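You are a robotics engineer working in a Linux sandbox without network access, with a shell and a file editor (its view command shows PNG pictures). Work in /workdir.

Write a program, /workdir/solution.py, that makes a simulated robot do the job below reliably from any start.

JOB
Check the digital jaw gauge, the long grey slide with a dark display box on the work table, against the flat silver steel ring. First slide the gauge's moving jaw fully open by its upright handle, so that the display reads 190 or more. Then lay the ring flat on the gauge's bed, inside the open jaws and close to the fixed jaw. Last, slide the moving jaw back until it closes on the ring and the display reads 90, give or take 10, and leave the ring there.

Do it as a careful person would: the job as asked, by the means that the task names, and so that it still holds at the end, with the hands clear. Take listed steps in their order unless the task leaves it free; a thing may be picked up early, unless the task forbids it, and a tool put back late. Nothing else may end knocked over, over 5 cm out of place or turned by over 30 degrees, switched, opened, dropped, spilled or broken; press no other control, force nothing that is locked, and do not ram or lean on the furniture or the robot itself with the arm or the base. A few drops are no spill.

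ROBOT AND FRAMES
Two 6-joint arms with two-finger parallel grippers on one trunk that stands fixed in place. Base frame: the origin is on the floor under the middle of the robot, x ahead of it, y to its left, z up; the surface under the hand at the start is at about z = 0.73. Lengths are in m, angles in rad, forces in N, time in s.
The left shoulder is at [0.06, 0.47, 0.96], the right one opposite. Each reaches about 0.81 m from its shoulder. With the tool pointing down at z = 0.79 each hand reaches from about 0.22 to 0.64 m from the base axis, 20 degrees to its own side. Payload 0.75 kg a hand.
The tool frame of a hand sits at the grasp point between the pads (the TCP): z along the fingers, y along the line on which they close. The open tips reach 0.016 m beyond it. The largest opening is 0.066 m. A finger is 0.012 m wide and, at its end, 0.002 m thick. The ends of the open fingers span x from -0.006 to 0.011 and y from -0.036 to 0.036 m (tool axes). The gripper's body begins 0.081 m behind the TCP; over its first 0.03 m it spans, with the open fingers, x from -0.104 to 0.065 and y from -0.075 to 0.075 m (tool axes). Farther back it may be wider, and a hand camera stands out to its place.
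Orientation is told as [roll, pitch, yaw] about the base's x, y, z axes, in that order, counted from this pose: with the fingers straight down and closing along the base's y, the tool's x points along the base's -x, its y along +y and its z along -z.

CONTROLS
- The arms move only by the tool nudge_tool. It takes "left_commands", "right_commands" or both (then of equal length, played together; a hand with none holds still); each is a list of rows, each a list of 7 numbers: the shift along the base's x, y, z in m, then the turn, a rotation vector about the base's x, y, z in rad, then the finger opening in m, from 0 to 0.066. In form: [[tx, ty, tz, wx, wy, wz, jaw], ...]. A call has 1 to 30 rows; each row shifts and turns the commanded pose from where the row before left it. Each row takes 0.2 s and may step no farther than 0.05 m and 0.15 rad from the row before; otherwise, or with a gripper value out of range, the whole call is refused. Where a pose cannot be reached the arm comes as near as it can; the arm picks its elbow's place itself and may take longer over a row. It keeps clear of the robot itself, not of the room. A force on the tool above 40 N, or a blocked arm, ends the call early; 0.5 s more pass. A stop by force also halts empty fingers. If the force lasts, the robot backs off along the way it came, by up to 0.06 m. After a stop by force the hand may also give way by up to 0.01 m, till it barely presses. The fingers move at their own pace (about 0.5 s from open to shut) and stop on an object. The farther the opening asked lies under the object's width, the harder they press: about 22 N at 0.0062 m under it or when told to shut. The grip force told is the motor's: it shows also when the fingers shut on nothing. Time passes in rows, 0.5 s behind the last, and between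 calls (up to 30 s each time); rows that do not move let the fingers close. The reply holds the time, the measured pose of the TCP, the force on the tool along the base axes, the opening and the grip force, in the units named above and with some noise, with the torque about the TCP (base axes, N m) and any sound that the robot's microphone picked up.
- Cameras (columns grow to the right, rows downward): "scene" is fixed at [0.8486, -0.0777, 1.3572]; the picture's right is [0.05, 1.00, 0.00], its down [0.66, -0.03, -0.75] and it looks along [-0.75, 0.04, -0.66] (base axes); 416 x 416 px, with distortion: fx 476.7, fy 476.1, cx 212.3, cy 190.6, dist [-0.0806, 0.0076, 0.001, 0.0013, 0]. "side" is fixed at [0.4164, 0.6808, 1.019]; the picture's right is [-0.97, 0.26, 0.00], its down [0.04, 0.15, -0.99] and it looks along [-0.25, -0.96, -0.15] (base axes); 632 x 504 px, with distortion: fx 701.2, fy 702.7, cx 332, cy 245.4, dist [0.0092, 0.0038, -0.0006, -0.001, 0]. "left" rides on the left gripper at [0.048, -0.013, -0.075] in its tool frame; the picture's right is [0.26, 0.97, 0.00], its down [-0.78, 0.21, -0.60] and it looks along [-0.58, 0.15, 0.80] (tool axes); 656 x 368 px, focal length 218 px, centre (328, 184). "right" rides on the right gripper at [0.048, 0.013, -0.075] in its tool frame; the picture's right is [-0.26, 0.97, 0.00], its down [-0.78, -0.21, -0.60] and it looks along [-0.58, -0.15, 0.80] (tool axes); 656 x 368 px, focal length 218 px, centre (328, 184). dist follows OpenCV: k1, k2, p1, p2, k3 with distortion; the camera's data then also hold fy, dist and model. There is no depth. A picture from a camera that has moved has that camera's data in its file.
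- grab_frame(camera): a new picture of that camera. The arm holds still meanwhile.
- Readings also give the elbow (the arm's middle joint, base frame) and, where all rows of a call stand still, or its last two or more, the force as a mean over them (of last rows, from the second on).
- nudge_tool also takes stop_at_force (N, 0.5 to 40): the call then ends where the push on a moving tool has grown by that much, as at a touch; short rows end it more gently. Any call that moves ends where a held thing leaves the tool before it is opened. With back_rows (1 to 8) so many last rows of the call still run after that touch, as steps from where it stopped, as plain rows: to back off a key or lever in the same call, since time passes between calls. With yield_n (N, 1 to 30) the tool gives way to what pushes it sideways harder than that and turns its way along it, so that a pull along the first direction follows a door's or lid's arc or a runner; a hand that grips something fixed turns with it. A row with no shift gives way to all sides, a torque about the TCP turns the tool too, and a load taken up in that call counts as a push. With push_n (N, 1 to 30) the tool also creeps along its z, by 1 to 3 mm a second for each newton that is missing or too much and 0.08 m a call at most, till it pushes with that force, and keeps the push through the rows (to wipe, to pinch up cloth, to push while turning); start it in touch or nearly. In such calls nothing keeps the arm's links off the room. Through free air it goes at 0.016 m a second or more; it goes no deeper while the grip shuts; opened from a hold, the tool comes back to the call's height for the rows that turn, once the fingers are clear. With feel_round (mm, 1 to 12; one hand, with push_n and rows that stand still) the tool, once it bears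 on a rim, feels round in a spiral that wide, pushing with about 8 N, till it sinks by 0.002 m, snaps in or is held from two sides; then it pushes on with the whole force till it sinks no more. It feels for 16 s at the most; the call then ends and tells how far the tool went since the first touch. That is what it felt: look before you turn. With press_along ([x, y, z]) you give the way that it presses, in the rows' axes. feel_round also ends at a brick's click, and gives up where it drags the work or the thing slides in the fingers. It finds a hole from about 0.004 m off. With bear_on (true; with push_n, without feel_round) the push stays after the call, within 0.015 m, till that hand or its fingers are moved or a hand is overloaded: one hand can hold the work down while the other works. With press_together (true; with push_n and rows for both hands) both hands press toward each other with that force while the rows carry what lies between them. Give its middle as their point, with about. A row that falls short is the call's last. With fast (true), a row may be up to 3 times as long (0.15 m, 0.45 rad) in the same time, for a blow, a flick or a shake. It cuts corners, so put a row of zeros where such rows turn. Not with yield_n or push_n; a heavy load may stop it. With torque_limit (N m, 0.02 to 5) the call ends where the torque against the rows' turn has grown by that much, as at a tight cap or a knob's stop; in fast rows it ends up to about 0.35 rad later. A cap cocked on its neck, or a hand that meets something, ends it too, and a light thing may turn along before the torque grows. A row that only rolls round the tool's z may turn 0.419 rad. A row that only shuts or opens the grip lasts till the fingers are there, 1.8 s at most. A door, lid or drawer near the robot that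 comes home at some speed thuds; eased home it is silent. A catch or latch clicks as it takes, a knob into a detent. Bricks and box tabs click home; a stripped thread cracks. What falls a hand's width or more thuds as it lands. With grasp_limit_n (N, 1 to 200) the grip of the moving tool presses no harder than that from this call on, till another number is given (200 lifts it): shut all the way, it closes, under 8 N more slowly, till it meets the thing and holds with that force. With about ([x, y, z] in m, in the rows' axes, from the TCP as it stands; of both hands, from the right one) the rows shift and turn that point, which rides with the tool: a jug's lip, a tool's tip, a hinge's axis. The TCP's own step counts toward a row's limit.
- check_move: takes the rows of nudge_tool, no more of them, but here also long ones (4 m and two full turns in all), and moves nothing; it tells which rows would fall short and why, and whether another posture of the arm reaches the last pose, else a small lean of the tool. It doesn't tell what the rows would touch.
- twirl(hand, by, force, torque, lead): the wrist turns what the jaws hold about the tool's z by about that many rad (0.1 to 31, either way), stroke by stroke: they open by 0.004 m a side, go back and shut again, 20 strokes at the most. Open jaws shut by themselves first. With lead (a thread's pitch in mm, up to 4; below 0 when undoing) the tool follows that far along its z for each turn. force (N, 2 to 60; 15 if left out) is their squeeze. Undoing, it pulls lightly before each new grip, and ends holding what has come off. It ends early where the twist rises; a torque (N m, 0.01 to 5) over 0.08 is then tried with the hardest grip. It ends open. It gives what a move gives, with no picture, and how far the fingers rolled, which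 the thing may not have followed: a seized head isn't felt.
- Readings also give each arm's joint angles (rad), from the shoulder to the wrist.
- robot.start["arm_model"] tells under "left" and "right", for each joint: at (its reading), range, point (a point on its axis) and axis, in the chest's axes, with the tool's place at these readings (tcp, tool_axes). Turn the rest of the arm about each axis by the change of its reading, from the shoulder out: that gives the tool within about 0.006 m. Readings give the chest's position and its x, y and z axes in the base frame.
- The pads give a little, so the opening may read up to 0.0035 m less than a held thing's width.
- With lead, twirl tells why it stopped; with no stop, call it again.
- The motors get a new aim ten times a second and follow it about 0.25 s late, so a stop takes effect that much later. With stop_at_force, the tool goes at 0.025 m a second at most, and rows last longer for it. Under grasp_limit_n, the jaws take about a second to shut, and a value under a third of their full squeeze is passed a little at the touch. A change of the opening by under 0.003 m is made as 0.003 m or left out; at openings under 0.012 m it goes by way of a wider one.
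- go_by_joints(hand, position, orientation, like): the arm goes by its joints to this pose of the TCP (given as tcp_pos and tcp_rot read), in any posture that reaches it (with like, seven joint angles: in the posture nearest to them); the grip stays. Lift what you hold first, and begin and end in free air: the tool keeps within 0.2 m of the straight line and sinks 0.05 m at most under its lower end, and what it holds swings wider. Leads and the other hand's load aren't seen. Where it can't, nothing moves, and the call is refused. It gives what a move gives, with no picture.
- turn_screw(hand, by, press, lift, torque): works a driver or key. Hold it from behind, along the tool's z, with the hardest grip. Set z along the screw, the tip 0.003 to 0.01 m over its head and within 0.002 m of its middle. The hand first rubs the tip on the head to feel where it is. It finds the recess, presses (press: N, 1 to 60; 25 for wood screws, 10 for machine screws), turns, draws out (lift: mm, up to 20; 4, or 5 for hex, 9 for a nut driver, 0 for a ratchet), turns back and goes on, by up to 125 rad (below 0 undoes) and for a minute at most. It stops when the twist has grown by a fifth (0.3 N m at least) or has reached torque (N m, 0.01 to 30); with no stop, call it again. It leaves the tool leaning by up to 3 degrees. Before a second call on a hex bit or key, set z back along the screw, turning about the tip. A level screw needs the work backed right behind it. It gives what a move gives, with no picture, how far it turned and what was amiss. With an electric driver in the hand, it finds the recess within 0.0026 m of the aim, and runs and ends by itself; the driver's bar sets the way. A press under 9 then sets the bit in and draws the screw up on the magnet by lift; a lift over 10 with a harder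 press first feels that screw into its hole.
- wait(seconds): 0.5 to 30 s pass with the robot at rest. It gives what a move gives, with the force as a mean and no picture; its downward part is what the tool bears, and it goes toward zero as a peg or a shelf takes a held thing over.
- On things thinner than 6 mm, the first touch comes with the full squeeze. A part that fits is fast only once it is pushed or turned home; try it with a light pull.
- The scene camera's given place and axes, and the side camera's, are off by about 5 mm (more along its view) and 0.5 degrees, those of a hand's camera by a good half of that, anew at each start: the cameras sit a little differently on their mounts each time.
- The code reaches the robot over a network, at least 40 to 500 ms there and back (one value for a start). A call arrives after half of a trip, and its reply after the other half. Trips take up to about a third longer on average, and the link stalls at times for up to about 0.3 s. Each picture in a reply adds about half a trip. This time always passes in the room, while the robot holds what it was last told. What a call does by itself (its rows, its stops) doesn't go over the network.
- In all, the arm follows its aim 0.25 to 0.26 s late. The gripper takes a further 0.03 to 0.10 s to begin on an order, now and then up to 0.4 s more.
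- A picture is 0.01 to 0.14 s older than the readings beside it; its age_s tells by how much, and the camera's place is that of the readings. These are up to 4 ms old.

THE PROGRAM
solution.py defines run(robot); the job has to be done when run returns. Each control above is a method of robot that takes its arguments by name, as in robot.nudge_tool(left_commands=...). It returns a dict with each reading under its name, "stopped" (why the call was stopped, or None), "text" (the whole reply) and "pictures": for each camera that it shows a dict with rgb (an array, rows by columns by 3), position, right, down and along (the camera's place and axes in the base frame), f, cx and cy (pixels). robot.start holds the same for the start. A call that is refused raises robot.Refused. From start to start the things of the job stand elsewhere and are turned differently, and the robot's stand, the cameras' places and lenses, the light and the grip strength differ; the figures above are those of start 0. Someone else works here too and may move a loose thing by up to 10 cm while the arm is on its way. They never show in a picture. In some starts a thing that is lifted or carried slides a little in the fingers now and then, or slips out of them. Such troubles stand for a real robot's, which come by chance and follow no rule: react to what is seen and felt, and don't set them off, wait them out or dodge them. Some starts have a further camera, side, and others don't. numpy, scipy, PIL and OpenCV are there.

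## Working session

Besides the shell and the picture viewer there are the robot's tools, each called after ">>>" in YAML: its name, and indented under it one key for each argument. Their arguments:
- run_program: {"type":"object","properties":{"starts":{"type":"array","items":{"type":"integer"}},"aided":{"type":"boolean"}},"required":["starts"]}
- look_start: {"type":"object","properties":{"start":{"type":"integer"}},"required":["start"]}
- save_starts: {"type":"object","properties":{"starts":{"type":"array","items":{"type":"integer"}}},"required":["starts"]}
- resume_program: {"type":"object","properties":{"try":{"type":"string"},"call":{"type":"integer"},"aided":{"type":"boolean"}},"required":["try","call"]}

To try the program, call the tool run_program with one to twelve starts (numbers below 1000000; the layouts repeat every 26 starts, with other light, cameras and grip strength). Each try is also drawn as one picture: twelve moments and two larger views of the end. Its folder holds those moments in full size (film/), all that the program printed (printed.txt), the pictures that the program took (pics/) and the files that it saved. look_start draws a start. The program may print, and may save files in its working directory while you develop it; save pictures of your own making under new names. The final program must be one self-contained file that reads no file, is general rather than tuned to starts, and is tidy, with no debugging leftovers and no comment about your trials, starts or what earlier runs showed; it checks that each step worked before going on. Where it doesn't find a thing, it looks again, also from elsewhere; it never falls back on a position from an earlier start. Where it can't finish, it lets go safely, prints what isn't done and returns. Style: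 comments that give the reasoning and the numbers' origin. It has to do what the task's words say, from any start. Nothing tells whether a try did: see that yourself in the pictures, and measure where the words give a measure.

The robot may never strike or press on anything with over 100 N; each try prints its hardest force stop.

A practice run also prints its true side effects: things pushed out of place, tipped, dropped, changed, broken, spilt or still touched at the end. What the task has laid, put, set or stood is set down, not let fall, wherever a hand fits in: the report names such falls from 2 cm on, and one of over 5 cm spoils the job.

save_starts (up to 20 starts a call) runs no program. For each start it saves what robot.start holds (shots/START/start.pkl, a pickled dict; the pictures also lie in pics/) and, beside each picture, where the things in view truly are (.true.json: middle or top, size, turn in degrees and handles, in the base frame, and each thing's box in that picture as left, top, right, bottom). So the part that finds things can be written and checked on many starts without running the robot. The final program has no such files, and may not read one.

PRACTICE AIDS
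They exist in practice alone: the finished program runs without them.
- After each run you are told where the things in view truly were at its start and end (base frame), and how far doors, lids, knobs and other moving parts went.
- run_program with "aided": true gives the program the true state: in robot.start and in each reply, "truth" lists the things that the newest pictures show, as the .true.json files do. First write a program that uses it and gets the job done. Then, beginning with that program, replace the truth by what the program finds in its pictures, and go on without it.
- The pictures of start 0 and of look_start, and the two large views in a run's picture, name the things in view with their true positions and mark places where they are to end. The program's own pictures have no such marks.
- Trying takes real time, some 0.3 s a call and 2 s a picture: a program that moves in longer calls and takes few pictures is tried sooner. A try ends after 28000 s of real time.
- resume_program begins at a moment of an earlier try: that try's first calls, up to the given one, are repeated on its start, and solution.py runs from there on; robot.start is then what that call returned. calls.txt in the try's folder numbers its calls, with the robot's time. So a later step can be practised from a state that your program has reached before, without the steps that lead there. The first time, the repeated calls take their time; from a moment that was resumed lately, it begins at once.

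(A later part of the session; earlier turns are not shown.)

```bash
cd /workdir && cat dev/p1_vision.py
```

```text
"""Check the jaw gauge against the ring: open the jaw, lay the ring on the bed, close the jaw.

The arms are soft and their readings are degrees off, so nothing is done blind: the outlines of
the gauge and the ring are fitted to the pictures, and that tells where each hand truly is.
Lengths are in m and angles in rad.
"""
from collections import namedtuple
from contextlib import suppress

import cv2
import numpy as np
from scipy.ndimage import maximum_filter
from scipy.spatial.transform import Rotation

UP = np.array([0.0, 0.0, 1.0])
TABLE = 0.73  # height of the work table, from the task

# The gauge, measured in pictures. Its frame: origin on the bed at the middle of the fixed jaw's
# face, u the way the jaw opens, v towards the display box, z up. Boxes are (u0, u1, v0, v1, z0, z1).
BED_HEIGHT = 0.022
BED = (-0.023, 0.2745, -0.055, 0.0545, -BED_HEIGHT, 0.0)
FIXED_JAW = (-0.0238, 0.0, -0.0395, 0.0395, 0.0, 0.0475)
MOVING_JAW = (0.0008, 0.0248, -0.0395, 0.0395, 0.0, 0.0475)  # with the jaws shut
DISPLAY_BOX = (-0.0238, 0.1045, 0.056, 0.0995, -BED_HEIGHT, 0.063)
DISPLAY = (0.0154, 0.0856, 0.064, 0.092, 0.0644, 0.0644)
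RULER = (-0.0095, 0.2107, -0.055, -0.041, 0.0, 0.0)
KNOB_U, KNOB_RADIUS, KNOB_Z, STEM_RADIUS = 0.0174, 0.0133, (0.069, 0.083), 0.0058
FULL_GAP = 0.2  # the slide's travel; the display shows the gap in mm

# The ring: 90 mm across, as the task has it; bore and height measured in pictures.
RING_OUTER, RING_INNER, RING_HEIGHT = 0.045, 0.025, 0.018
RING_CHAMFER = 0.0004  # so much smaller its top face looks
RING_MASS = 0.62  # kg, for that volume of steel

# A finger in the tool frame, y counted outwards from half the opening: the corners of its
# outline as the hand's camera sees it, and two convex bodies that cover the whole of it.
FINGER_OUTLINE = np.array([[0.0158, 0.017, -0.02], [0.0084, 0.0005, 0.0163],
                           [-0.0015, 0.0003, 0.016], [-0.0201, 0.0053, -0.035]])
FINGER_BODIES = (
    np.vstack([FINGER_OUTLINE[1:3], [[0.019, 0.024, -0.036], [0.02, 0.003, -0.04],
                                     [-0.03, 0.008, -0.062], [-0.03, 0.025, -0.062]]]),
    np.array([[x, y, z] for y in (0.003, 0.026) for x, z in (
        (0.018, -0.036), (0.029, -0.047), (0.028, -0.058), (0.018, -0.075),
        (-0.025, -0.065), (-0.025, -0.09))]))


# ---------------------------------------------------------------------------------- geometry

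def unit(v):
    return v / np.maximum(np.linalg.norm(v, axis=-1, keepdims=True), 1e-12)


def turn(vector):
    return Rotation.from_rotvec(vector).as_matrix()


def turn_vector(matrix):
    return Rotation.from_matrix(matrix).as_rotvec()


def tipped(normal):
    """The least turn that takes the vertical to this normal."""
    return turn(unit(np.cross(UP, normal)) * np.arccos(np.clip(normal[2], -1, 1)))


class Pose(namedtuple("Pose", "p R")):
    """A place and three axes (the columns of R)."""

    def out(self, points):
        return np.asarray(points) @ self.R.T + self.p

    def into(self, points):
        return (np.asarray(points) - self.p) @ self.R

    def times(self, other):
        return Pose(self.out(other.p), self.R @ other.R)

    def inverse(self):
        return Pose(-self.p @ self.R, self.R.T)

    def shifted(self, by):
        return Pose(self.p + by, self.R)

    def apart(self, other):
        """Distance and angle to another pose."""
        return np.linalg.norm(self.p - other.p), np.linalg.norm(turn_vector(self.R.T @ other.R))


# ---------------------------------------------------------------------------------- outlines
# An outline is an array with a row for each point on an edge: place (3), direction (3), tone
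# (+1 if the edge is brighter on its left, -1 if darker, 0 if unknown, as on bare metal) and
# whether it slides with the moving jaw.

Solid = namedtuple("Solid", "foot z0 z1 tone slides")  # an upright prism on a convex foot


def block(box, tone, u=0.0, slides=0):
    u0, u1, v0, v1, z0, z1 = box
    return Solid(np.array([[u0, v0], [u1, v0], [u1, v1], [u0, v1]]) + [u, 0], z0, z1, tone, slides)


def circle(radius, count):
    angles = (np.arange(count) + 0.5) * 2 * np.pi / count
    return radius * np.c_[np.cos(angles), np.sin(angles), np.zeros(count)]


def gauge_solids(gap):
    """The gauge's parts; with no gap given, only those that stand still."""
    solids = [block(BED, 0), block(FIXED_JAW, 0), block(DISPLAY_BOX, -1)]
    if gap is not None:
        middle = [gap + KNOB_U, 0]
        solids += [block(MOVING_JAW, 0, gap, 1),
                   Solid(circle(1.02 * KNOB_RADIUS, 16)[:, :2] + middle, *KNOB_Z, -1, 1),
                   Solid(circle(1.08 * STEM_RADIUS, 8)[:, :2] + middle, MOVING_JAW[5], KNOB_Z[0], -1, 1)]
    return solids


def faces(solid):
    """Outward normals and offsets of the sides, the top and the bottom."""
    way = unit(np.roll(solid.foot, -1, 0) - solid.foot)
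    sides = np.c_[way[:, 1], -way[:, 0], np.zeros(len(way))]
    return np.vstack([sides, UP, -UP]), np.r_[(sides[:, :2] * solid.foot).sum(1), solid.z1, -solid.z0]


def hidden(points, eye, solids):
    """Which points lie behind the solids. These are taken 1 mm smaller, to spare their own edges."""
    behind = np.zeros(len(points), bool)
    for solid in solids:
        normals, offsets = faces(solid)
        a, b = points @ normals.T - offsets + 0.001, normals @ eye - offsets + 0.001
        with np.errstate(all="ignore"):
            t = a / (a - b)
        enter = np.where(a > 0, np.where(b < a, t, np.inf), 0).max(1)
        behind |= enter < np.where((a <= 0) & (b > 0), t, 1).min(1)
    return behind


def edge(a, b, tone, slides=0, step=0.004):
    count = max(1, round(np.linalg.norm(b - a) / step))
    along = (np.arange(count)[:, None] + 0.5) / count
    return np.hstack([a + along * (b - a), np.tile(np.r_[unit(b - a), tone, slides], (count, 1))])


def top_edges(solid, step=0.004):
    corners = np.c_[solid.foot, np.full(len(solid.foot), solid.z1)]
    return [edge(a, b, solid.tone, solid.slides, step) for a, b in zip(corners, np.roll(corners, -1, 0))]


def solid_edges(solid, eye):
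    """A solid's silhouette; on metal also the edges between faces, which shine differently."""
    normals, offsets = faces(solid)
    front, n = normals @ eye > offsets, len(solid.foot)
    low, high = (np.c_[solid.foot, np.full(n, z)] for z in (solid.z0, solid.z1))
    edges = []
    for i in range(n):
        j = (i + 1) % n
        for a, b, left, right in ((high[i], high[j], n, i), (low[i], low[j], i, n + 1), (low[j], high[j], i, j)):
            if front[left] != front[right] or (front[left] and solid.tone == 0):
                edges.append(edge(a, b, solid.tone if front[left] else -solid.tone, solid.slides))
    return edges


def placed(outline, pose):
    return np.hstack([pose.out(outline[:, :3]), outline[:, 3:6] @ pose.R.T, outline[:, 6:]])


def gauge_outline(gauge, gap, eye):
    """The edges of the gauge that can be seen from eye."""
    eye, solids = gauge.into(eye), gauge_solids(gap)
    outline = np.vstack([e for s in solids for e in solid_edges(s, eye)]
                        + top_edges(block(DISPLAY, 1)) + top_edges(block(RULER, 1)))
    return placed(outline[~hidden(outline[:, :3], eye, solids)], gauge)


def round_edge(radius, z, tone, count):
    points = circle(radius, count)
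    return np.hstack([points + z * UP, unit(np.cross(UP, points)), np.tile([tone, 0], (count, 1))])


def ring_outline(ring, eye, tone):
    """The ring's edges seen from eye; its frame lies in the middle of its top face.

    Against the table the top is the brighter (tone 1); against the bed it may be either (0).
    """
    eye = ring.into(eye)
    outer, inner = round_edge(RING_OUTER, -RING_HEIGHT, 0, 32), round_edge(RING_INNER, -RING_HEIGHT, 0, 20)
    # The lower edges show where the outer wall faces the eye, and through the bore.
    facing = (unit(outer[:, :2]) * (eye - outer[:, :3])[:, :2]).sum(1) > 0.15 * eye[2]
    at_top = inner[:, :3] + (eye - inner[:, :3]) * RING_HEIGHT / (eye[2] + RING_HEIGHT)
    through = np.linalg.norm(at_top[:, :2], axis=1) < RING_INNER - 0.003
    return placed(np.vstack([round_edge(RING_OUTER - RING_CHAMFER, 0, tone, 72),
                             round_edge(RING_INNER, 0, -tone, 56), outer[facing], inner[through]]), ring)


def ring_solid(ring):
    return Solid((circle(RING_OUTER + 0.004, 16) + ring.p)[:, :2], ring.p[2] - RING_HEIGHT, ring.p[2], 0, 0)


def finger_points(points, opening, side):
    return (points + [0, opening / 2, 0]) * [1, side, 1]


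def finger_outline(opening):
    edges = []
    for side in (1, -1):
        corners = finger_points(FINGER_OUTLINE, opening, side)
        edges += [edge(a, b, -side, step=0.002) for a, b in zip(corners, corners[1:])]
    return np.vstack(edges)


# ---------------------------------------------------------------------------------- pictures

def camera_pose(picture):
    axes = np.array([picture[k] for k in ("right", "down", "along")], float).T
    return Pose(np.array(picture["position"], float), Rotation.from_matrix(axes).as_matrix())


def slopes_of(tone, blur):
    """The tone's gradient, scaled so that on an edge it equals the edge's contrast."""
    down, right = np.gradient(cv2.GaussianBlur(tone, (0, 0), blur))
    return np.stack([right, down], -1) * np.float32(2.5 * np.hypot(blur, 0.8))


def edginess(slope, normal, tone):
    """1 on a clear edge of this direction and tone, about 0 on plain or random ground.

    A contrast of 7 % counts half: more than grain, less than metal against metal.
    """
    across = slope[..., 0] * normal[..., 0] + slope[..., 1] * normal[..., 1]
    total = slope[..., 0] ** 2 + slope[..., 1] ** 2
    score = (2 * across ** 2 - total) / (total + 0.07 ** 2)
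    return np.where(across * tone < 0, -0.5 * np.abs(score), score)


class View:
    """A picture, the pose of its camera, and a mask of the pixels that nothing known covers."""

    def __init__(self, picture, pose):
        self.rgb, self.pose, self.dist = picture["rgb"], pose, picture.get("dist")
        self.focal = np.array([picture["f"], picture.get("fy", picture["f"])])
        self.centre = np.array([picture["cx"], picture["cy"]]) - 0.5
        # Logarithms make contrast independent of the light; blue against red lifts steel off wood.
        log = np.log(self.rgb.astype(np.float32) + 20)
        self.tone = log.mean(2) + 0.8 * (log[..., 2] - log[..., 0])
        self.slopes = {blur: slopes_of(self.tone, blur) for blur in (0.9, 1.5, 2.5)}
        self.clear = np.zeros(self.tone.shape, np.uint8)
        self.clear[3:-3, 3:-3] = 1

    def project(self, points):
        q = self.pose.into(points)
        xy = q[..., :2] / np.maximum(q[..., 2:], 1e-3)
        if self.dist is not None:
            k1, k2, p1, p2, k3 = self.dist
            x, y = xy[..., 0], xy[..., 1]
            r = np.minimum(x * x + y * y, 1.0)
            radial = 1 + r * (k1 + r * (k2 + r * k3))
            xy = np.stack([x * radial + 2 * p1 * x * y + p2 * (r + 2 * x * x),
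                           y * radial + 2 * p2 * x * y + p1 * (r + 2 * y * y)], -1)
        return np.where(q[..., 2:] > 0.005, np.clip(xy * self.focal + self.centre, -9e3, 9e3), -1e4)

    def index(self, pixels):
        height, width = self.clear.shape
        return (np.clip(pixels[..., 1] + 0.5, 0, height - 1).astype(int),
                np.clip(pixels[..., 0] + 0.5, 0, width - 1).astype(int))

    def shows(self, points):
        return self.clear[self.index(self.project(points))] > 0

    def normals(self, points, ways):
        along = unit(self.project(points + 1e-4 * ways) - self.project(points))
        return np.stack([along[..., 1], -along[..., 0]], -1)

    def cover(self, points):
        """Leaves out the pixels of a convex body, and 5 more round it."""
        pixels = self.project(points)
        pixels = pixels[pixels[:, 0] > -1e4]
        if len(pixels) > 2:
            hull = cv2.convexHull(pixels.round().astype(np.int32))
            cv2.fillConvexPoly(self.clear, hull, 0)
            cv2.polylines(self.clear, [hull], True, 0, 10)

    def sample(self, image, pixels):
        pixels = pixels.astype(np.float32)
        return cv2.remap(image, pixels[..., 0], pixels[..., 1], cv2.INTER_LINEAR, borderMode=cv2.BORDER_REPLICATE)

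    def match(self, points, ways, tones, reach):
        """For each point: pixel, normal, distance to the best edge across it, and that edge's worth."""
        pixels, normals = self.project(points), self.normals(points, ways)
        offsets = np.arange(-reach, reach + 0.1, 0.5)
        at = pixels[:, None] + offsets[:, None] * normals[:, None]
        slope, tones = self.sample(self.slopes[0.9], at), tones[:, None]
        across = (slope * normals[:, None]).sum(-1)
        strength = np.where(tones == 0, np.abs(across), across * tones)
        worth = np.clip(edginess(slope, normals[:, None], tones), 0, 1) * self.clear[self.index(at)]
        worth[:, 1:-1] *= (strength[:, 1:-1] >= strength[:, :-2]) & (strength[:, 1:-1] > strength[:, 2:])
        worth[:, [0, -1]] = 0
        merit = worth * np.sqrt(np.clip(strength, 0, 0.6)) * np.exp(-(offsets / reach) ** 2)
        i, k = np.arange(len(points)), np.clip(merit.argmax(1), 1, len(offsets) - 2)
        a, b, c = strength[i, k - 1], strength[i, k], strength[i, k + 1]
        between = np.clip(0.5 * (c - a) / np.maximum(2 * b - a - c, 1e-6), -0.5, 0.5)
        return pixels, normals, offsets[k] + 0.5 * between, worth[i, k]


# motion: how the outline had to be moved; slide: how far its sliding part had to go besides;
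# hits: for each point in view, how well it lies on an edge (0 to 1); doubt: what stays uncertain.
Fit = namedtuple("Fit", "motion slide hits doubt")


def fit(view, outline, pivot, doubt, slide_way=np.zeros(3)):
    """Lays an outline on a picture's edges.

    doubt holds the standard deviations of the shift (3), the turn about pivot (3) and the slide.
    Random trials within it find the right basin; least squares on the edges then finishes.
    """
    doubt = np.maximum(doubt, 1e-6)
    random = np.random.default_rng(0)
    few = outline[::max(1, len(outline) // 150)]
    normals = view.normals(few[:, :3], few[:, 3:6])

    def moved(rows, x):
        points = rows[:, :3] - pivot + x[:, 6, None, None] * rows[:, 7:] * slide_way
        return points @ turn(x[:, 3:6]).transpose(0, 2, 1) + pivot + x[:, None, :3]

    def scores(x, blur):
        at = view.index(view.project(moved(few, x)))
        score = edginess(view.slopes[blur][at], normals, few[:, 6]) * view.clear[at]
        return score.mean(1) - 0.003 * ((x / doubt) ** 2).sum(1)

    trials = random.normal(size=(3000, 7)) * doubt
    trials = trials[np.argsort(-scores(trials, 2.5))[:40]]
    for share, blur in ((0.3, 2.5), (0.15, 1.5), (0.07, 1.5)):
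        near = trials[:, None] + random.normal(size=(len(trials), 30, 7)) * doubt * share
        near[:, 0] = trials
        score = scores(near.reshape(-1, 7), blur).reshape(len(trials), -1)
        order = np.argsort(-score.max(1))[:len(trials) // 2]
        trials = near[order, score[order].argmax(1)]

    best, best_merit = None, -np.inf
    for x in np.vstack([trials, np.zeros(7)]):
        for reach in (7, 5, 4, 3, 2.5, 2.5):  # pixels
            points = moved(outline, x + np.vstack([np.zeros(7), 1e-5 * np.eye(7)]))
            pixels, across, miss, worth = view.match(
                points[0], outline[:, 3:6] @ turn(x[3:6]).T, outline[:, 6], reach)
            rates = ((view.project(points[1:]) - pixels) * across).sum(-1).T / 1e-5
            step = np.zeros(7)
            for _ in range(3):
                # Neighbouring points err together, so each counts as if 2 pixels uncertain.
                weight = worth / (1 + ((miss - rates @ step) / (0.35 * reach)) ** 2) / 2.0 ** 2
                firmness = rates.T @ (weight[:, None] * rates) + np.diag(doubt ** -2)
                step = np.linalg.solve(firmness, rates.T @ (weight * miss) - x / doubt ** 2)
            x = x + step
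        # An edge is hit within 1.5 pixels or, from close by, within the 1 mm that it is rounded off.
        slack = np.maximum(1.5, 0.001 * view.focal[0] / np.linalg.norm(points[0] - view.pose.p, axis=1))
        hits = np.where(view.shows(points[0]), worth * np.exp(-((miss - rates @ step) / slack) ** 2), np.nan)
        merit = np.nansum(hits - 0.25) - 0.5 * ((x / doubt) ** 2).sum()
        if merit > best_merit:
            motion = Pose(pivot + x[:3] - turn(x[3:6]) @ pivot, turn(x[3:6]))
            best, best_merit = Fit(motion, x[6], hits, np.sqrt(np.diag(np.linalg.inv(firmness)))), merit
    return best


def quality(hits, least):
    """The share of an outline that lies on edges; with fewer than least points in view it falls."""
    return np.nansum(hits) / max(np.isfinite(hits).sum(), least)


def sweep(view, outline, height, yaws, count):
    """Tries a level outline all over the table, in views from above; gives the best poses."""
    cell, pad = 0.003, 110
    xs, ys = np.arange(0.05, 0.85, cell), np.arange(-0.8, 0.8, cell)  # all that the arms can reach
    x, y = np.meshgrid(xs, ys)
    levels, level_of = np.unique(outline[:, 2], return_inverse=True)
    plans = []
    for z in levels:
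        pixels = view.project(np.stack([x, y, np.full(x.shape, height + z)], -1))
        plans.append(slopes_of(view.sample(view.tone, pixels), 1.0) * view.clear[view.index(pixels)][..., None])
    # Points of one straight edge share their map of scores.
    _, firsts, kind_of = np.unique(outline[:, 2:7].round(6), axis=0, return_index=True, return_inverse=True)
    best, best_yaw = np.full(x.shape, -np.inf), np.zeros(x.shape)
    for yaw in yaws:
        rows = placed(outline, Pose(np.zeros(3), turn(yaw * UP)))
        total = np.zeros(x.shape, np.float32)
        for kind, first in enumerate(firsts):
            left = np.cross(UP, rows[first, 3:6]).astype(np.float32)
            score = np.pad(edginess(plans[level_of[first]], left, np.float32(rows[first, 6])), pad)
            for i, j in (rows[kind_of.ravel() == kind, :2] / cell).round().astype(int) + pad:
                total += score[j:j + len(ys), i:i + len(xs)]
        best_yaw[total > best] = yaw
        best = np.maximum(best, total)
    peaks = np.argwhere((best == maximum_filter(best, 15)) & (best > 0))
    peaks = sorted(peaks, key=lambda at: -best[tuple(at)])[:count]
    return [Pose(np.array([xs[i], ys[j], height]), turn(best_yaw[j, i] * UP)) for j, i in peaks]


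def find_gauge(view):
    """The gauge anywhere in a view, as (quality, pose). It stands level on the table."""
    marks = np.vstack([e for box in (BED, DISPLAY) for e in top_edges(block(box, 1), 0.012)]
                      + top_edges(block(DISPLAY_BOX[:5] + DISPLAY[5:], -1), 0.02))
    best = 0.0, None
    for pose in sweep(view, marks, TABLE + BED_HEIGHT, np.radians(np.arange(0, 360, 4)), 4):
        found = fit(view, gauge_outline(pose, None, view.pose.p), pose.out([0.1, 0.03, 0]),
                    np.array([0.006, 0.006, 0.006, 0.015, 0.015, 0.04, 0]))
        if quality(found.hits, 150) > best[0]:
            p, axes = found.motion.times(pose)
            best = quality(found.hits, 150), Pose(np.r_[p[:2], pose.p[2]], turn(np.arctan2(axes[1, 0], axes[0, 0]) * UP))
    return best


def find_gap(view, gauge):
    """The opening of the jaws at which the moving jaw best meets a view's edges, as (quality, gap)."""
    def worth(gap):
        rows = gauge_outline(gauge, gap, view.pose.p)
        rows = rows[rows[:, 7] > 0]
        at = view.index(view.project(rows[:, :3]))
        return np.mean(edginess(view.slopes[0.9][at], view.normals(rows[:, :3], rows[:, 3:6]), rows[:, 6]) * view.clear[at])
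    return max((worth(gap), gap) for gap in np.arange(0, FULL_GAP + 0.001, 0.002))


def lies_on_bed(ring, gauge):
    """Whether the ring is level, within 6 degrees, and at the bed's height, within 6 mm."""
    u, v, z = gauge.into(ring.p)
    return BED[0] < u < BED[1] and BED[2] < v < BED[3] and abs(z - RING_HEIGHT) < 0.006 and ring.R[2, 2] > np.cos(0.1)


def settled(ring, gauge):
    """A ring that is seen about level on the table or the bed lies exactly so."""
    for height in (TABLE + RING_HEIGHT, gauge.p[2] + RING_HEIGHT):
        if abs(ring.p[2] - height) < 0.004 and ring.R[2, 2] > np.cos(0.06):
            return Pose(np.r_[ring.p[:2], height], np.eye(3))
    return ring


def fit_ring(view, ring, gauge, gap, shift, tilt):
    """The ring near a given pose, as (quality, pose); shift and tilt tell how far off that may be."""
    u, v, z = gauge.into(ring.p)
    over_bed = BED[0] < u < BED[1] + RING_OUTER and abs(v) < BED[3] + RING_OUTER and z > 0.005
    outline = ring_outline(ring, view.pose.p, 0 if over_bed else 1)
    behind = hidden(gauge.into(outline[:, :3]), gauge.into(view.pose.p), gauge_solids(gap))
    if behind.mean() > 0.7:
        return 0.0, ring
    found = fit(view, outline[~behind], ring.p, np.r_[shift * np.ones(3), tilt, tilt, 0, 0])
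    hits = np.full(len(outline), np.nan)
    hits[~behind] = found.hits
    p, axes = found.motion.times(ring)
    # Other round things match one circle, so the worse of the top's two counts.
    return min(quality(hits[:72], 40), quality(hits[72:128], 28)), Pose(p, tipped(axes[:, 2]))


def find_ring(view, gauge, gap):
    """The ring anywhere on the table or the bed, as (quality, pose)."""
    marks = np.vstack([round_edge(RING_OUTER, 0, 1, 24), round_edge(RING_INNER, 0, -1, 24)])
    guesses = sweep(view, marks, TABLE + RING_HEIGHT, [0.0], 4)
    # On the bed it shows little contrast and the jaws hide a part, so all places there are tried.
    guesses += [Pose(gauge.out([u, v, RING_HEIGHT]), np.eye(3)) for v in (0, -0.02, -0.04)
                for u in np.arange(RING_OUTER, gap - RING_OUTER + 0.012, 0.018)]
    best = 0.0, None
    for guess in guesses:
        best = max(best, fit_ring(view, guess, gauge, gap, 0.005, 0.06), key=lambda found: found[0])
        if best[0] > 0.75:  # nothing else comes near that
            break
    return best
```

```bash
cd /workdir && cat dev/p2_arm.py dev/p3_plan.py
```

```text
# ---------------------------------------------------------------------------------- arms

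FULLY_OPEN = 0.066
HAND_DOWN = np.diag([-1.0, 1.0, -1.0])  # the tool's axes at roll, pitch and yaw 0
TCP = np.zeros(3)

# A joint comes to rest short of its aim: by DROOP under the arm's own weight, by FRICTION against
# the way it last turned, and by GIVE for each N m of load. Measured as aim less reading, from the
# shoulder to the wrist; each arm refines the first two as it moves.
DROOP = np.array([0, -20, 3, 0, -7, 0]) / 1000
FRICTION = np.array([3, 21, 8, 3, 3, 4]) / 1000
GIVE = np.array([0, 1 / 180, 1 / 150, 0, 0, 0])

# The ring is near the payload. With it the shoulder can hold the arm anywhere, but raises it only
# up to a moment of 1.23 kg m (measured, with the masses in Arm.moment): about 0.52 m out.
LIFT_LIMIT = 1.21


class Setback(Exception):
    """A step did not work out."""


def bearing(v):
    return np.arctan2(v[..., 1], v[..., 0])


def hand_axes(yaw, lean):
    """Tool axes with the fingers leaning out of the vertical, about the line on which they close."""
    return Rotation.from_euler("yz", np.stack([-lean, yaw], -1)).as_matrix() @ HAND_DOWN


def difference(a, b):
    """The shift and the turn that take pose b to pose a."""
    return np.concatenate([a.p - b.p, turn_vector(a.R @ b.R.swapaxes(-1, -2))], -1)


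class Arm:
    """One arm. Its poses are true ones: the readings plus joint offsets found with its camera."""

    def __init__(self, robot, name, both):
        self.robot, self.name, self.both = robot, name, both
        start, model = robot.start, robot.start["arm_model"][name]
        chest = Pose(np.array(start["chest position"]), turn(turn_vector(np.array(start["chest axes"]).T)))
        self.joints = [j for j, (low, high) in enumerate(model["range"]) if high > low]
        self.at, self.limits, axes, points = (np.array(model[key])[self.joints]
                                              for key in ("at", "range", "axis", "point"))
        self.axes, self.points = unit(axes @ chest.R.T), chest.out(points)
        self.tool = chest.times(Pose(np.array(model["tcp"]), turn(turn_vector(np.array(model["tool_axes"]).T))))
        self.offsets, self.angles_when_seen = np.zeros(6), None
        self.droop, self.friction, self.way = DROOP, FRICTION, np.zeros(6)
        self.opening, self.lift_limit, self.stopped_at = FULLY_OPEN, LIFT_LIMIT, []
        self.load = None  # the ring's middle in the tool frame, while it hangs from the hand
        self.read(start)
        # The commanded pose is not told. It is summed up from the rows, and a guess after a stop.
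        self.aim, self.aim_is_guess = self.forward(self.angles + DROOP / 2)[0], True

        # The camera sits some mm off its given place; the outline of the fingers tells where.
        picture = start["pictures"][name]
        self.given_mount = self.mount = self.pose.inverse().times(camera_pose(picture))
        found = fit(View(picture, self.mount), finger_outline(self.width), self.mount.p,
                    np.array([0.003, 0.003, 0.004, 0.007, 0.007, 0.007, 0]))
        if quality(found.hits, 40) > 0.45:
            self.mount = found.motion.inverse().times(self.mount)

    def forward(self, angles):
        """The tool's pose at these joint angles (one set or rows of them), and its Jacobian."""
        R, t, axes, points = np.broadcast_to(np.eye(3), angles.shape[:-1] + (3, 3)), 0, [], []
        for axis, point, change in zip(self.axes, self.points, (angles - self.at).T):
            axes.append(R @ axis)
            points.append(R @ point + t)
            R = R @ turn(np.multiply.outer(change, axis))
            t = points[-1] - R @ point
        p = R @ self.tool.p + t
        rates = [np.concatenate([np.cross(axis, p - point), axis], -1) for axis, point in zip(axes, points)]
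        return Pose(p, R @ self.tool.R), np.stack(rates, -1)

    def solve(self, pose, angles=None):
        """Joint angles for a pose (or rows of them) by Newton's method, and whether they reach it."""
        if angles is None:
            # Begin at the model's posture, swung round to face the pose and rolled to its yaw.
            swing = bearing(pose.p - self.points[0]) - bearing(self.tool.p - self.points[0])
            roll = bearing(pose.R[..., 1]) - bearing(self.tool.R[:, 1]) - swing
            angles = self.at + self.axes[:, 2] * np.stack([swing, *[0 * swing] * 4, roll], -1)
        for _ in range(25):
            now, rates = self.forward(angles)
            miss = difference(pose, now)
            if np.abs(miss).max() < 1e-6:
                break
            back = rates.swapaxes(-1, -2)
            step = np.linalg.solve(back @ rates + 1e-5 * np.eye(6), back @ miss[..., None])[..., 0]
            angles = angles + step / np.maximum(1, np.abs(step).max(-1, keepdims=True) / 0.3)
        return (angles + np.pi) % (2 * np.pi) - np.pi, np.abs(miss).max(-1) < 1e-4

    def strain(self, poses, load=None):
        """What it costs to take these poses: about 1 where it gets awkward, endless out of reach.

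        Near a straight elbow or wrist, joint friction reads as forces that trip the robot's stop.
        With a load given, the shoulder must also be able to raise it.
        Postures like one in which the arm has been stopped are shunned.
        """
        angles, reached = self.solve(poses)
        cost = 0 if load is None else np.exp(np.minimum((self.moment(angles, load) - self.lift_limit) / 0.02 + 4.2, 9))
        angles = angles - self.offsets
        room = np.minimum(angles - self.limits[:, 0], self.limits[:, 1] - angles).min(-1)
        cost += (np.exp((0.7 - angles[..., 2]) / 0.15) + np.exp((0.45 - angles[..., 4]) / 0.15)
                 + np.exp((0.2 - room) / 0.08) + 0.2 * angles[..., 3] ** 2)
        cost += sum(3 * np.exp(-((angles - at) ** 2).sum(-1) / 0.4 ** 2) for at in self.stopped_at)
        return np.where(reached, cost, np.inf)

    def moment(self, angles, load):
        """The moment on the shoulder in kg m, with the ring at load in the tool frame.

        The arm is reckoned as 0.85 kg at the elbow and 1.32 kg at 0.13 m behind the TCP.
        """
        pose, rates = self.forward(angles)
        outwards = (np.cross(rates[..., None, 3:, 1], UP) @ pose.R)[..., 0, :]
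        lever = -rates[..., 2, 1]
        return (0.85 * (lever + rates[..., 2, 2]) + 1.32 * (lever - 0.13 * outwards[..., 2])
                + RING_MASS * (lever + outwards @ load))

    def bearable(self, path):
        """The path with the load kept farther out wherever the shoulder could not raise it."""
        path, shoulder = path.copy(), self.angles[1]
        for angles in path:
            if angles[1] < shoulder:
                rates = self.forward(angles)[1]
                outwards = np.linalg.solve(rates, np.r_[np.cross(rates[3:, 1], UP), 0, 0, 0])
                farther = angles + outwards * (shoulder - angles[1]) / outwards[1]
                if self.moment(farther, self.load) > self.lift_limit:
                    angles[:] = farther
            shoulder = angles[1]
        return path

    @property
    def pose(self):
        return self.forward(self.angles + self.offsets)[0]

    def read(self, reply):
        axes = Rotation.from_euler("xyz", reply[self.name + "_tcp_rot"]).as_matrix() @ HAND_DOWN
        self.angles = self.solve(Pose(np.array(reply[self.name + "_tcp_pos"]), axes),
                                 np.array(reply[self.name + "_joint angles"])[self.joints])[0]
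        self.width = reply[self.name + "_width"]

    def take(self, reply):
        """Takes in the reply to a move; one that has ended early is a setback."""
        for arm in self.both:
            arm.read(reply)
            if reply["stopped"]:  # then the robot aims both hands at about where they are
                arm.aim, arm.aim_is_guess, arm.way = arm.forward(arm.angles)[0], True, np.zeros(6)
        if "out of reach" in reply["text"]:  # the rows from there on were left out
            self.aim, self.aim_is_guess = self.likely_aim(), True
        if reply["stopped"] or "out of reach" in reply["text"]:
            raise Setback(reply["stopped"] or f"the {self.name} arm has fallen short")

    def send(self, rows):
        for first in range(0, len(rows), 30):  # so many rows fit in a call
            commands = [[*map(float, row), self.opening] for row in rows[first:first + 30]]
            try:
                reply = self.robot.nudge_tool(**{self.name + "_commands": commands})
            except self.robot.Refused as refusal:
                raise Setback(refusal) from refusal
            for row in np.array(commands):
                self.aim = Pose(self.aim.p + row[:3], turn(row[3:6]) @ self.aim.R)
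            self.take(reply)

    def likely_aim(self):
        return self.forward(self.angles + self.lag(self.angles, self.way))[0]

    def fix_aim(self):
        """Makes the guess true by commanding it outright. Only for a hand in free air."""
        aim, like = self.likely_aim(), np.zeros(7)
        like[self.joints] = self.angles
        with suppress(self.robot.Refused):
            reply = self.robot.go_by_joints(hand=self.name, position=aim.p.tolist(), like=like.tolist(),
                                            orientation=Rotation.from_matrix(aim.R @ HAND_DOWN).as_euler("xyz").tolist())
            self.aim, self.aim_is_guess = aim, False
            self.take(reply)

    def set_opening(self, opening):
        """Moves the fingers, with the arm aimed at where it is: then it neither scrapes nor springs off."""
        self.way = np.zeros(6)
        self.follow(self.angles[None], False)
        self.opening = opening
        self.send(np.zeros((2, 6)))

    def lag(self, angles, way):
        """By how much the joints stay short of their aim, having last turned this way."""
        weight = 0 if self.load is None else 9.81 * RING_MASS
        return self.droop + way * self.friction + GIVE * weight * self.forward(angles)[1][2]

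    def follow(self, path, learn):
        """Takes the joints through rows of readings, aiming past them by their lag.

        Tells how far the hand has stayed from the path's end; a turn of 0.01 counts as 1 mm.
        """
        if self.load is not None:
            path = self.bearable(path)
        at, way, last, rows = self.angles, self.way, self.aim, []
        for angles in path:
            turns = np.abs(angles - at) > 0.001
            at, way = np.where(turns, angles, at), np.where(turns, np.sign(angles - at), way)
            aim = self.forward(angles + self.lag(angles, way))[0]
            row, last = difference(aim, last), aim
            # A row may be 0.05 m and 0.15 rad long.
            parts = 1 + int(max(np.linalg.norm(row[:3]) / 0.048, np.linalg.norm(row[3:]) / 0.145))
            rows += parts * [row / parts]
        reversed_, self.way = way * self.way < 0, way
        try:
            self.send(rows + [np.zeros(6)])
        except Setback:
            if learn:  # in free air the posture is to blame
                self.stopped_at.append(self.angles)
            raise
        short = path[-1] - self.angles
        dbg("   follow", self.name, len(rows), "way", way.astype(int), "short", mm(short), "fric", mm(self.friction), "droop", mm(self.droop), "err", mm(difference(self.forward(path[-1])[0], self.forward(self.angles)[0])), learn)  # DBG
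        if learn and self.aim_is_guess:
            self.aim = self.likely_aim()
        elif learn:
            # Where a joint has turned about, half of what it fell short is put down to friction.
            # Under load the joints come to rest less evenly, so less is learnt from one move.
            short = np.clip(short, -0.02, 0.02) * (1 if self.load is None else 0.4)
            friction = np.clip(self.friction + reversed_ * way * short / 2, 0.5 * FRICTION, 2 * FRICTION)
            self.droop, self.friction = self.droop + short - way * (friction - self.friction), friction
        distance, angle = self.forward(self.angles)[0].apart(self.forward(path[-1])[0])
        return max(distance, angle / 10)

    def within_reach(self, pose):
        """The pose, drawn in towards the shoulder until the elbow is bent by 0.5 or as much as now."""
        shifts = np.arange(0, 0.15, 0.002)[:, None] * unit((self.points[0] - pose.p) * [1, 1, 0])
        angles, reached = self.solve(Pose(pose.p + shifts, np.tile(pose.R, (len(shifts), 1, 1))))
        bent = angles[:, 2] >= min(0.5 + max(self.offsets[2], 0), self.angles[2] + self.offsets[2])
        return pose.shifted(shifts[np.argmax(reached & bent)])

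    def line(self, first, goal, step, about):
        """Rows of joint angles that take the tool's point about straight from first to goal."""
        start = self.forward(first)[0]
        last, reached = self.solve(goal)
        if not reached:
            raise Setback(f"the {self.name} arm cannot reach")
        # The hand turns the way that the wrist's range allows, which may be the long way round.
        spin = (last - first)[[0, 5]] @ self.axes[[0, 5], 2] * UP
        rest = turn_vector(turn(-spin) @ goal.R @ start.R.T)
        shift = goal.out(about) - start.out(about)
        count = 1 + int(max(np.linalg.norm(shift), np.linalg.norm(spin + rest) / 5) / step)
        share = np.arange(1, count + 1)[:, None] / count
        axes = turn(share * spin) @ turn(share * rest) @ start.R
        return self.solve(Pose(start.out(about) + share * shift - axes @ about, axes), first + share * (last - first))[0]

    def go(self, goal, step, within=0.008, about=TCP, touching=False):
        """Takes the tool's point about along a straight line, by step a row, to within so much of goal.

        A hand that is touching something is not corrected, as that would only press harder.
        """
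        path = self.line(self.angles + self.offsets, goal, step, about) - self.offsets
        miss = self.follow(path, not touching)
        for _ in range(0 if touching else 3):
            if miss > within:
                miss = self.follow(path[-1:], True)

    def look(self):
        """A new picture from the hand, with the fingers left out."""
        picture = self.robot.grab_frame(camera=self.name)["pictures"][self.name]
        self.angles = self.solve(camera_pose(picture).times(self.given_mount.inverse()), self.angles)[0]
        pose = self.pose
        view = View(picture, pose.times(self.mount))
        for body in FINGER_BODIES:
            for side in (1, -1):
                view.cover(pose.out(finger_points(body, self.width, side)))
        return view

    def doubt(self):
        """How far the pose may be off, as a share of what the task gives: it grows with each move."""
        if self.angles_when_seen is None:
            return 1.0
        return min(1.0, 0.3 + np.abs(self.angles - self.angles_when_seen).max())

    def correct(self, camera):
        """Takes up where the hand's camera has been seen to be."""
        true = camera.times(self.mount.inverse())
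        weights = np.array([1, 1, 1, 0.2, 0.2, 0.2])
        for _ in range(3):
            pose, rates = self.forward(self.angles + self.offsets)
            rates = weights[:, None] * rates
            # Damped, lest a small error in a nearly straight arm be taken for a large offset.
            self.offsets = self.offsets + np.linalg.solve(
                rates.T @ rates + 0.03 ** 2 * np.eye(6), rates.T @ (weights * difference(true, pose)))
        self.angles_when_seen = self.angles


# ---------------------------------------------------------------------------------- grips

SLAB = (-0.5, 0.177, -1, 1, 0.773, 0.833)  # the plate under the arms, base frame; it overhangs the table
# Other work stands round the gauge, up to 0.135 m tall. Only its own strip of the table is clear.
SURROUNDINGS = ((-1, -0.07, -1, 1, -1, 0.113), (0.36, 1, -1, 1, -1, 0.113), (-1, 1, -1, -0.16, -1, 0.113))
SAFE_HEIGHT = 0.93  # of the TCP: 0.05 m between the fingertips and all that
PAD = np.array([0.003, 0.0, 0.007])  # tool frame: the middle of the part of the pads that grips the ring
RING_OPENING = 0.045  # leaves 12 mm on each side of the ring's wall
# Gauge frame: clear table behind the display box and beside the open jaw, each near one shoulder.
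HAVENS = np.array([[0.03, 0.175, 0.0], [0.24, 0.135, 0.0]])
CARRY_HEIGHT = DISPLAY_BOX[5] + 0.02  # of the ring's underside over the bed
UNWORKABLE = 25.0  # the cost of a grip that sinks some 15 mm into a thing


def hand_points(opening):
    """Points all over the fingers and the front of the gripper's body, at most 0.02 m apart."""
    blade = FINGER_BODIES[0]
    finger = np.vstack([np.unique((blade[:, None] + blade).reshape(-1, 3) / 2, axis=0), FINGER_BODIES[1]])
    x, y = np.meshgrid(np.linspace(-0.104, 0.065, 10), np.linspace(-0.075, 0.075, 9))
    body = np.stack([x.ravel(), y.ravel(), np.full(x.size, -0.081)], -1)
    return np.vstack([finger_points(finger, opening, 1), finger_points(finger, opening, -1), body])


def crowding(poses, opening, gauge, gap, knob):
    """What it costs that the hand comes near things: 3 for a touch, 0.4 for 16 mm of air."""
    def cost(points, box):
        low, high = np.reshape(box, (3, 2)).T
        beyond = np.maximum(low - points, points - high)
        distance = np.linalg.norm(np.maximum(beyond, 0), axis=-1) + np.minimum(beyond.max(-1), 0)
        return 3 * np.exp(-distance.min(-1) / 0.008)

    points = poses.p[:, None] + hand_points(opening) @ poses.R.swapaxes(-1, -2)
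    local = gauge.into(points)
    by_jaw = local - np.multiply.outer(gap, [1, 0, 0])[..., None, :]
    # The fingertips may come down on the bed, so its top is taken 10 mm lower.
    fixed = (BED[:5] + (-0.01,), FIXED_JAW, DISPLAY_BOX) + SURROUNDINGS
    handle = (KNOB_U - KNOB_RADIUS, KNOB_U + KNOB_RADIUS, -KNOB_RADIUS, KNOB_RADIUS, 0, KNOB_Z[1])
    # The robot refuses to go near its own plate, so that counts threefold.
    return (3 * cost(points, SLAB) + sum(cost(local, box) for box in fixed) + cost(by_jaw, MOVING_JAW)
            + (cost(by_jaw, handle) if knob else 0))


def backed(pose, by):
    """The pose drawn back along the fingers; what they point at stays in the camera's view."""
    return Pose(pose.p - np.asarray(by)[..., None] * pose.R[..., 2], pose.R)


def aloft(pose):
    """The pose drawn back to the safe height."""
    return backed(pose, np.maximum(0, SAFE_HEIGHT - pose.p[..., 2]) / -pose.R[..., 2, 2])


def knob_grip(gauge, gap, axes):
    knob = gauge.out(np.multiply.outer(gap, [1, 0, 0]) + [KNOB_U, 0, np.mean(KNOB_Z)])
    return Pose(knob - PAD[0] * axes[..., 0], axes)


def ring_grip(ring, axes, side):
    """One finger in the bore and one outside, with the ring towards side (+1 or -1) of the tool's y.

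    The ring is wider than the hand opens. It hangs by the lever that the pads have on its wall,
    so the tips go down to 0.5 mm above its underside.
    """
    p = -side * (RING_OUTER + RING_INNER) / 2 * axes[..., 1] - axes @ PAD
    p[..., 2] = 0.0005 - RING_HEIGHT - (axes[..., 2, :] @ FINGER_OUTLINE[1:3].T).min(-1)
    return Pose(ring.out(p), ring.R @ axes)


def plan_stroke(arms, gauge, gap, goal):
    """The arm and the tool's axes for sliding the jaw, and the gap to which that grip can take it.

    The ends of the slide may lie at the edge of reach, so the fingers lean outwards,
    and where that is not enough, the other hand takes over on the way.
    """
    yaw, lean = (a.ravel() for a in np.meshgrid(np.radians(range(-100, 101, 10)), np.radians(range(0, 51, 5))))
    gaps = np.linspace(gap, goal, 7)
    axes, all_gaps = np.repeat(hand_axes(yaw, lean), len(gaps), 0), np.tile(gaps, len(yaw))
    grips = knob_grip(gauge, all_gaps, axes)
    shared = (crowding(grips, FULLY_OPEN, gauge, all_gaps, False) + (np.repeat(lean, len(gaps)) / 0.7) ** 2
              + 0.3 * (axes[:, :, 0] @ gauge.R[:, 0]) ** 2)  # pads that face along the slide need no friction
    costs = np.concatenate([shared + arm.strain(grips) + 0.2 * arm.strain(aloft(grips)) for arm in arms])
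    costs = costs.reshape(-1, len(gaps))
    up_to = np.maximum.accumulate(costs, 1)
    onwards = np.maximum.accumulate(costs[:, ::-1], 1)[:, ::-1]
    totals = up_to.min(0) + onwards.min(0)  # of two strokes, by the gap at which they meet
    totals[[0, -1]] = np.inf, up_to[:, -1].min()
    end = totals.argmin()
    if totals[end] > UNWORKABLE:
        raise Setback("the handle is out of reach")
    best = up_to[:, end].argmin()
    dbg("stroke", arms[best // len(yaw)].name, "yaw %.0f lean %.0f" % (np.degrees(yaw[best % len(yaw)]), np.degrees(lean[best % len(yaw)])), "to %.3f" % gaps[end], costs[best].round(1), totals.round(1))  # DBG
    return arms[best // len(yaw)], axes[best % len(yaw) * len(gaps)], gaps[end]


# pick and place: the tool's axes in the ring's frame; to: where the ring goes; lifted: else it is slid.
Move = namedtuple("Move", "cost arm side pick place to lifted")


def plan_ring(arms, gauge, gap, ring, goal, haven):
    """For stops from the ring to haven: the best slides to them, and the best carries on to goal.

    The ring is round, so the hand may turn it on the way; only the lean of the fingers has to stay.
    """
    yaw, lean = np.meshgrid(np.radians(range(-180, 180, 10)), np.radians(range(-25, 26, 5)))
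    axes = hand_axes(yaw.ravel(), lean.ravel())
    leaning = (lean.ravel() / 0.3) ** 2
    picks, places = np.nonzero(lean.reshape(-1, 1) == lean.ravel())
    way = (gauge.out(haven) - ring.p) * [1, 1, 0]
    stops = [ring.shifted(share * way) for share in np.linspace(0, 1, max(2, 1 + int(np.linalg.norm(way) / 0.03)))]

    carries, slides = [[] for _ in stops], [[] for _ in stops]
    for side in (1, -1):
        grips = [ring_grip(at, axes, side) for at in stops + [goal]]
        raised = [grip.shifted((goal.p[2] + CARRY_HEIGHT - at.p[2]) * UP) for grip, at in zip(grips, stops + [goal])]
        near = [sum(crowding(backed(grip, by), RING_OPENING, gauge, gap, True) for by in (0, 0.03)) for grip in grips]
        load = [0, -side * (RING_OUTER + RING_INNER) / 2, 0]
        for arm in arms:
            gripping = [cost + arm.strain(grip) + 0.2 * arm.strain(aloft(grip)) for cost, grip in zip(near, grips)]
            placing = gripping[-1] + 0.3 * arm.strain(raised[-1])
            rolls = [arm.solve(grip)[0][:, 5] for grip in grips]
            for k, stop in enumerate(stops):
                costs = np.max(gripping[:k + 1], 0) + leaning
                a = costs.argmin()
                slides[k].append(Move(costs[a], arm, side, axes[a], axes[a], stop, False))

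                lifting = gripping[k] + leaning + np.maximum(arm.strain(grips[k], load), arm.strain(raised[k], load))
                costs = lifting[picks] + placing[places] + 0.5 * (rolls[k][picks] - rolls[-1][places]) ** 2
                a = costs.argmin()
                carries[k].append(Move(costs[a], arm, side, axes[picks[a]], axes[places[a]], goal, True))
    return [[min(moves, key=lambda move: move.cost) for moves in kind] for kind in (slides, carries)]


def next_move(arms, gauge, gap, ring, goal, toll):
    """The best next move of the ring on its way to goal.

    Where it lies too far out to be lifted, it is first slid over the table towards a haven.
    That is worth while only where it eases the carry by more than its own cost and a toll.
    """
    options = []
    if lies_on_bed(ring, gauge):
        slides, _ = plan_ring(arms, gauge, gap, ring, goal, gauge.into(goal.p))
        options.append((0, slides[-1]))
    else:
        for haven in HAVENS:
            slides, carries = plan_ring(arms, gauge, gap, ring, goal, haven)
            options.append((carries[0].cost, carries[0]))
            # Where no carry is any good yet, the longest slide is the best.
            options += [(toll + 0.7 * slide.cost + 0.3 * k + min(carry.cost, UNWORKABLE - 5 - k), slide)
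                        for k, (slide, carry) in enumerate(zip(slides, carries)) if k]
    for c, o in options: dbg("option %.1f own %.1f" % (c, o.cost), o.arm.name, o.side, o.lifted, mm(gauge.into(o.to.p)), "lean %.0f yaw %.0f -> %.0f" % tuple(np.degrees([np.arcsin(o.pick[2, 0]), np.arctan2(-o.pick[0, 1], o.pick[1, 1]), np.arctan2(-o.place[0, 1], o.place[1, 1])])))  # DBG
    options = [(cost, move) for cost, move in options if move.cost < UNWORKABLE]
    if not options:
        raise Setback("there is no room to grip the ring")
    return min(options, key=lambda option: option[0])[1]
```

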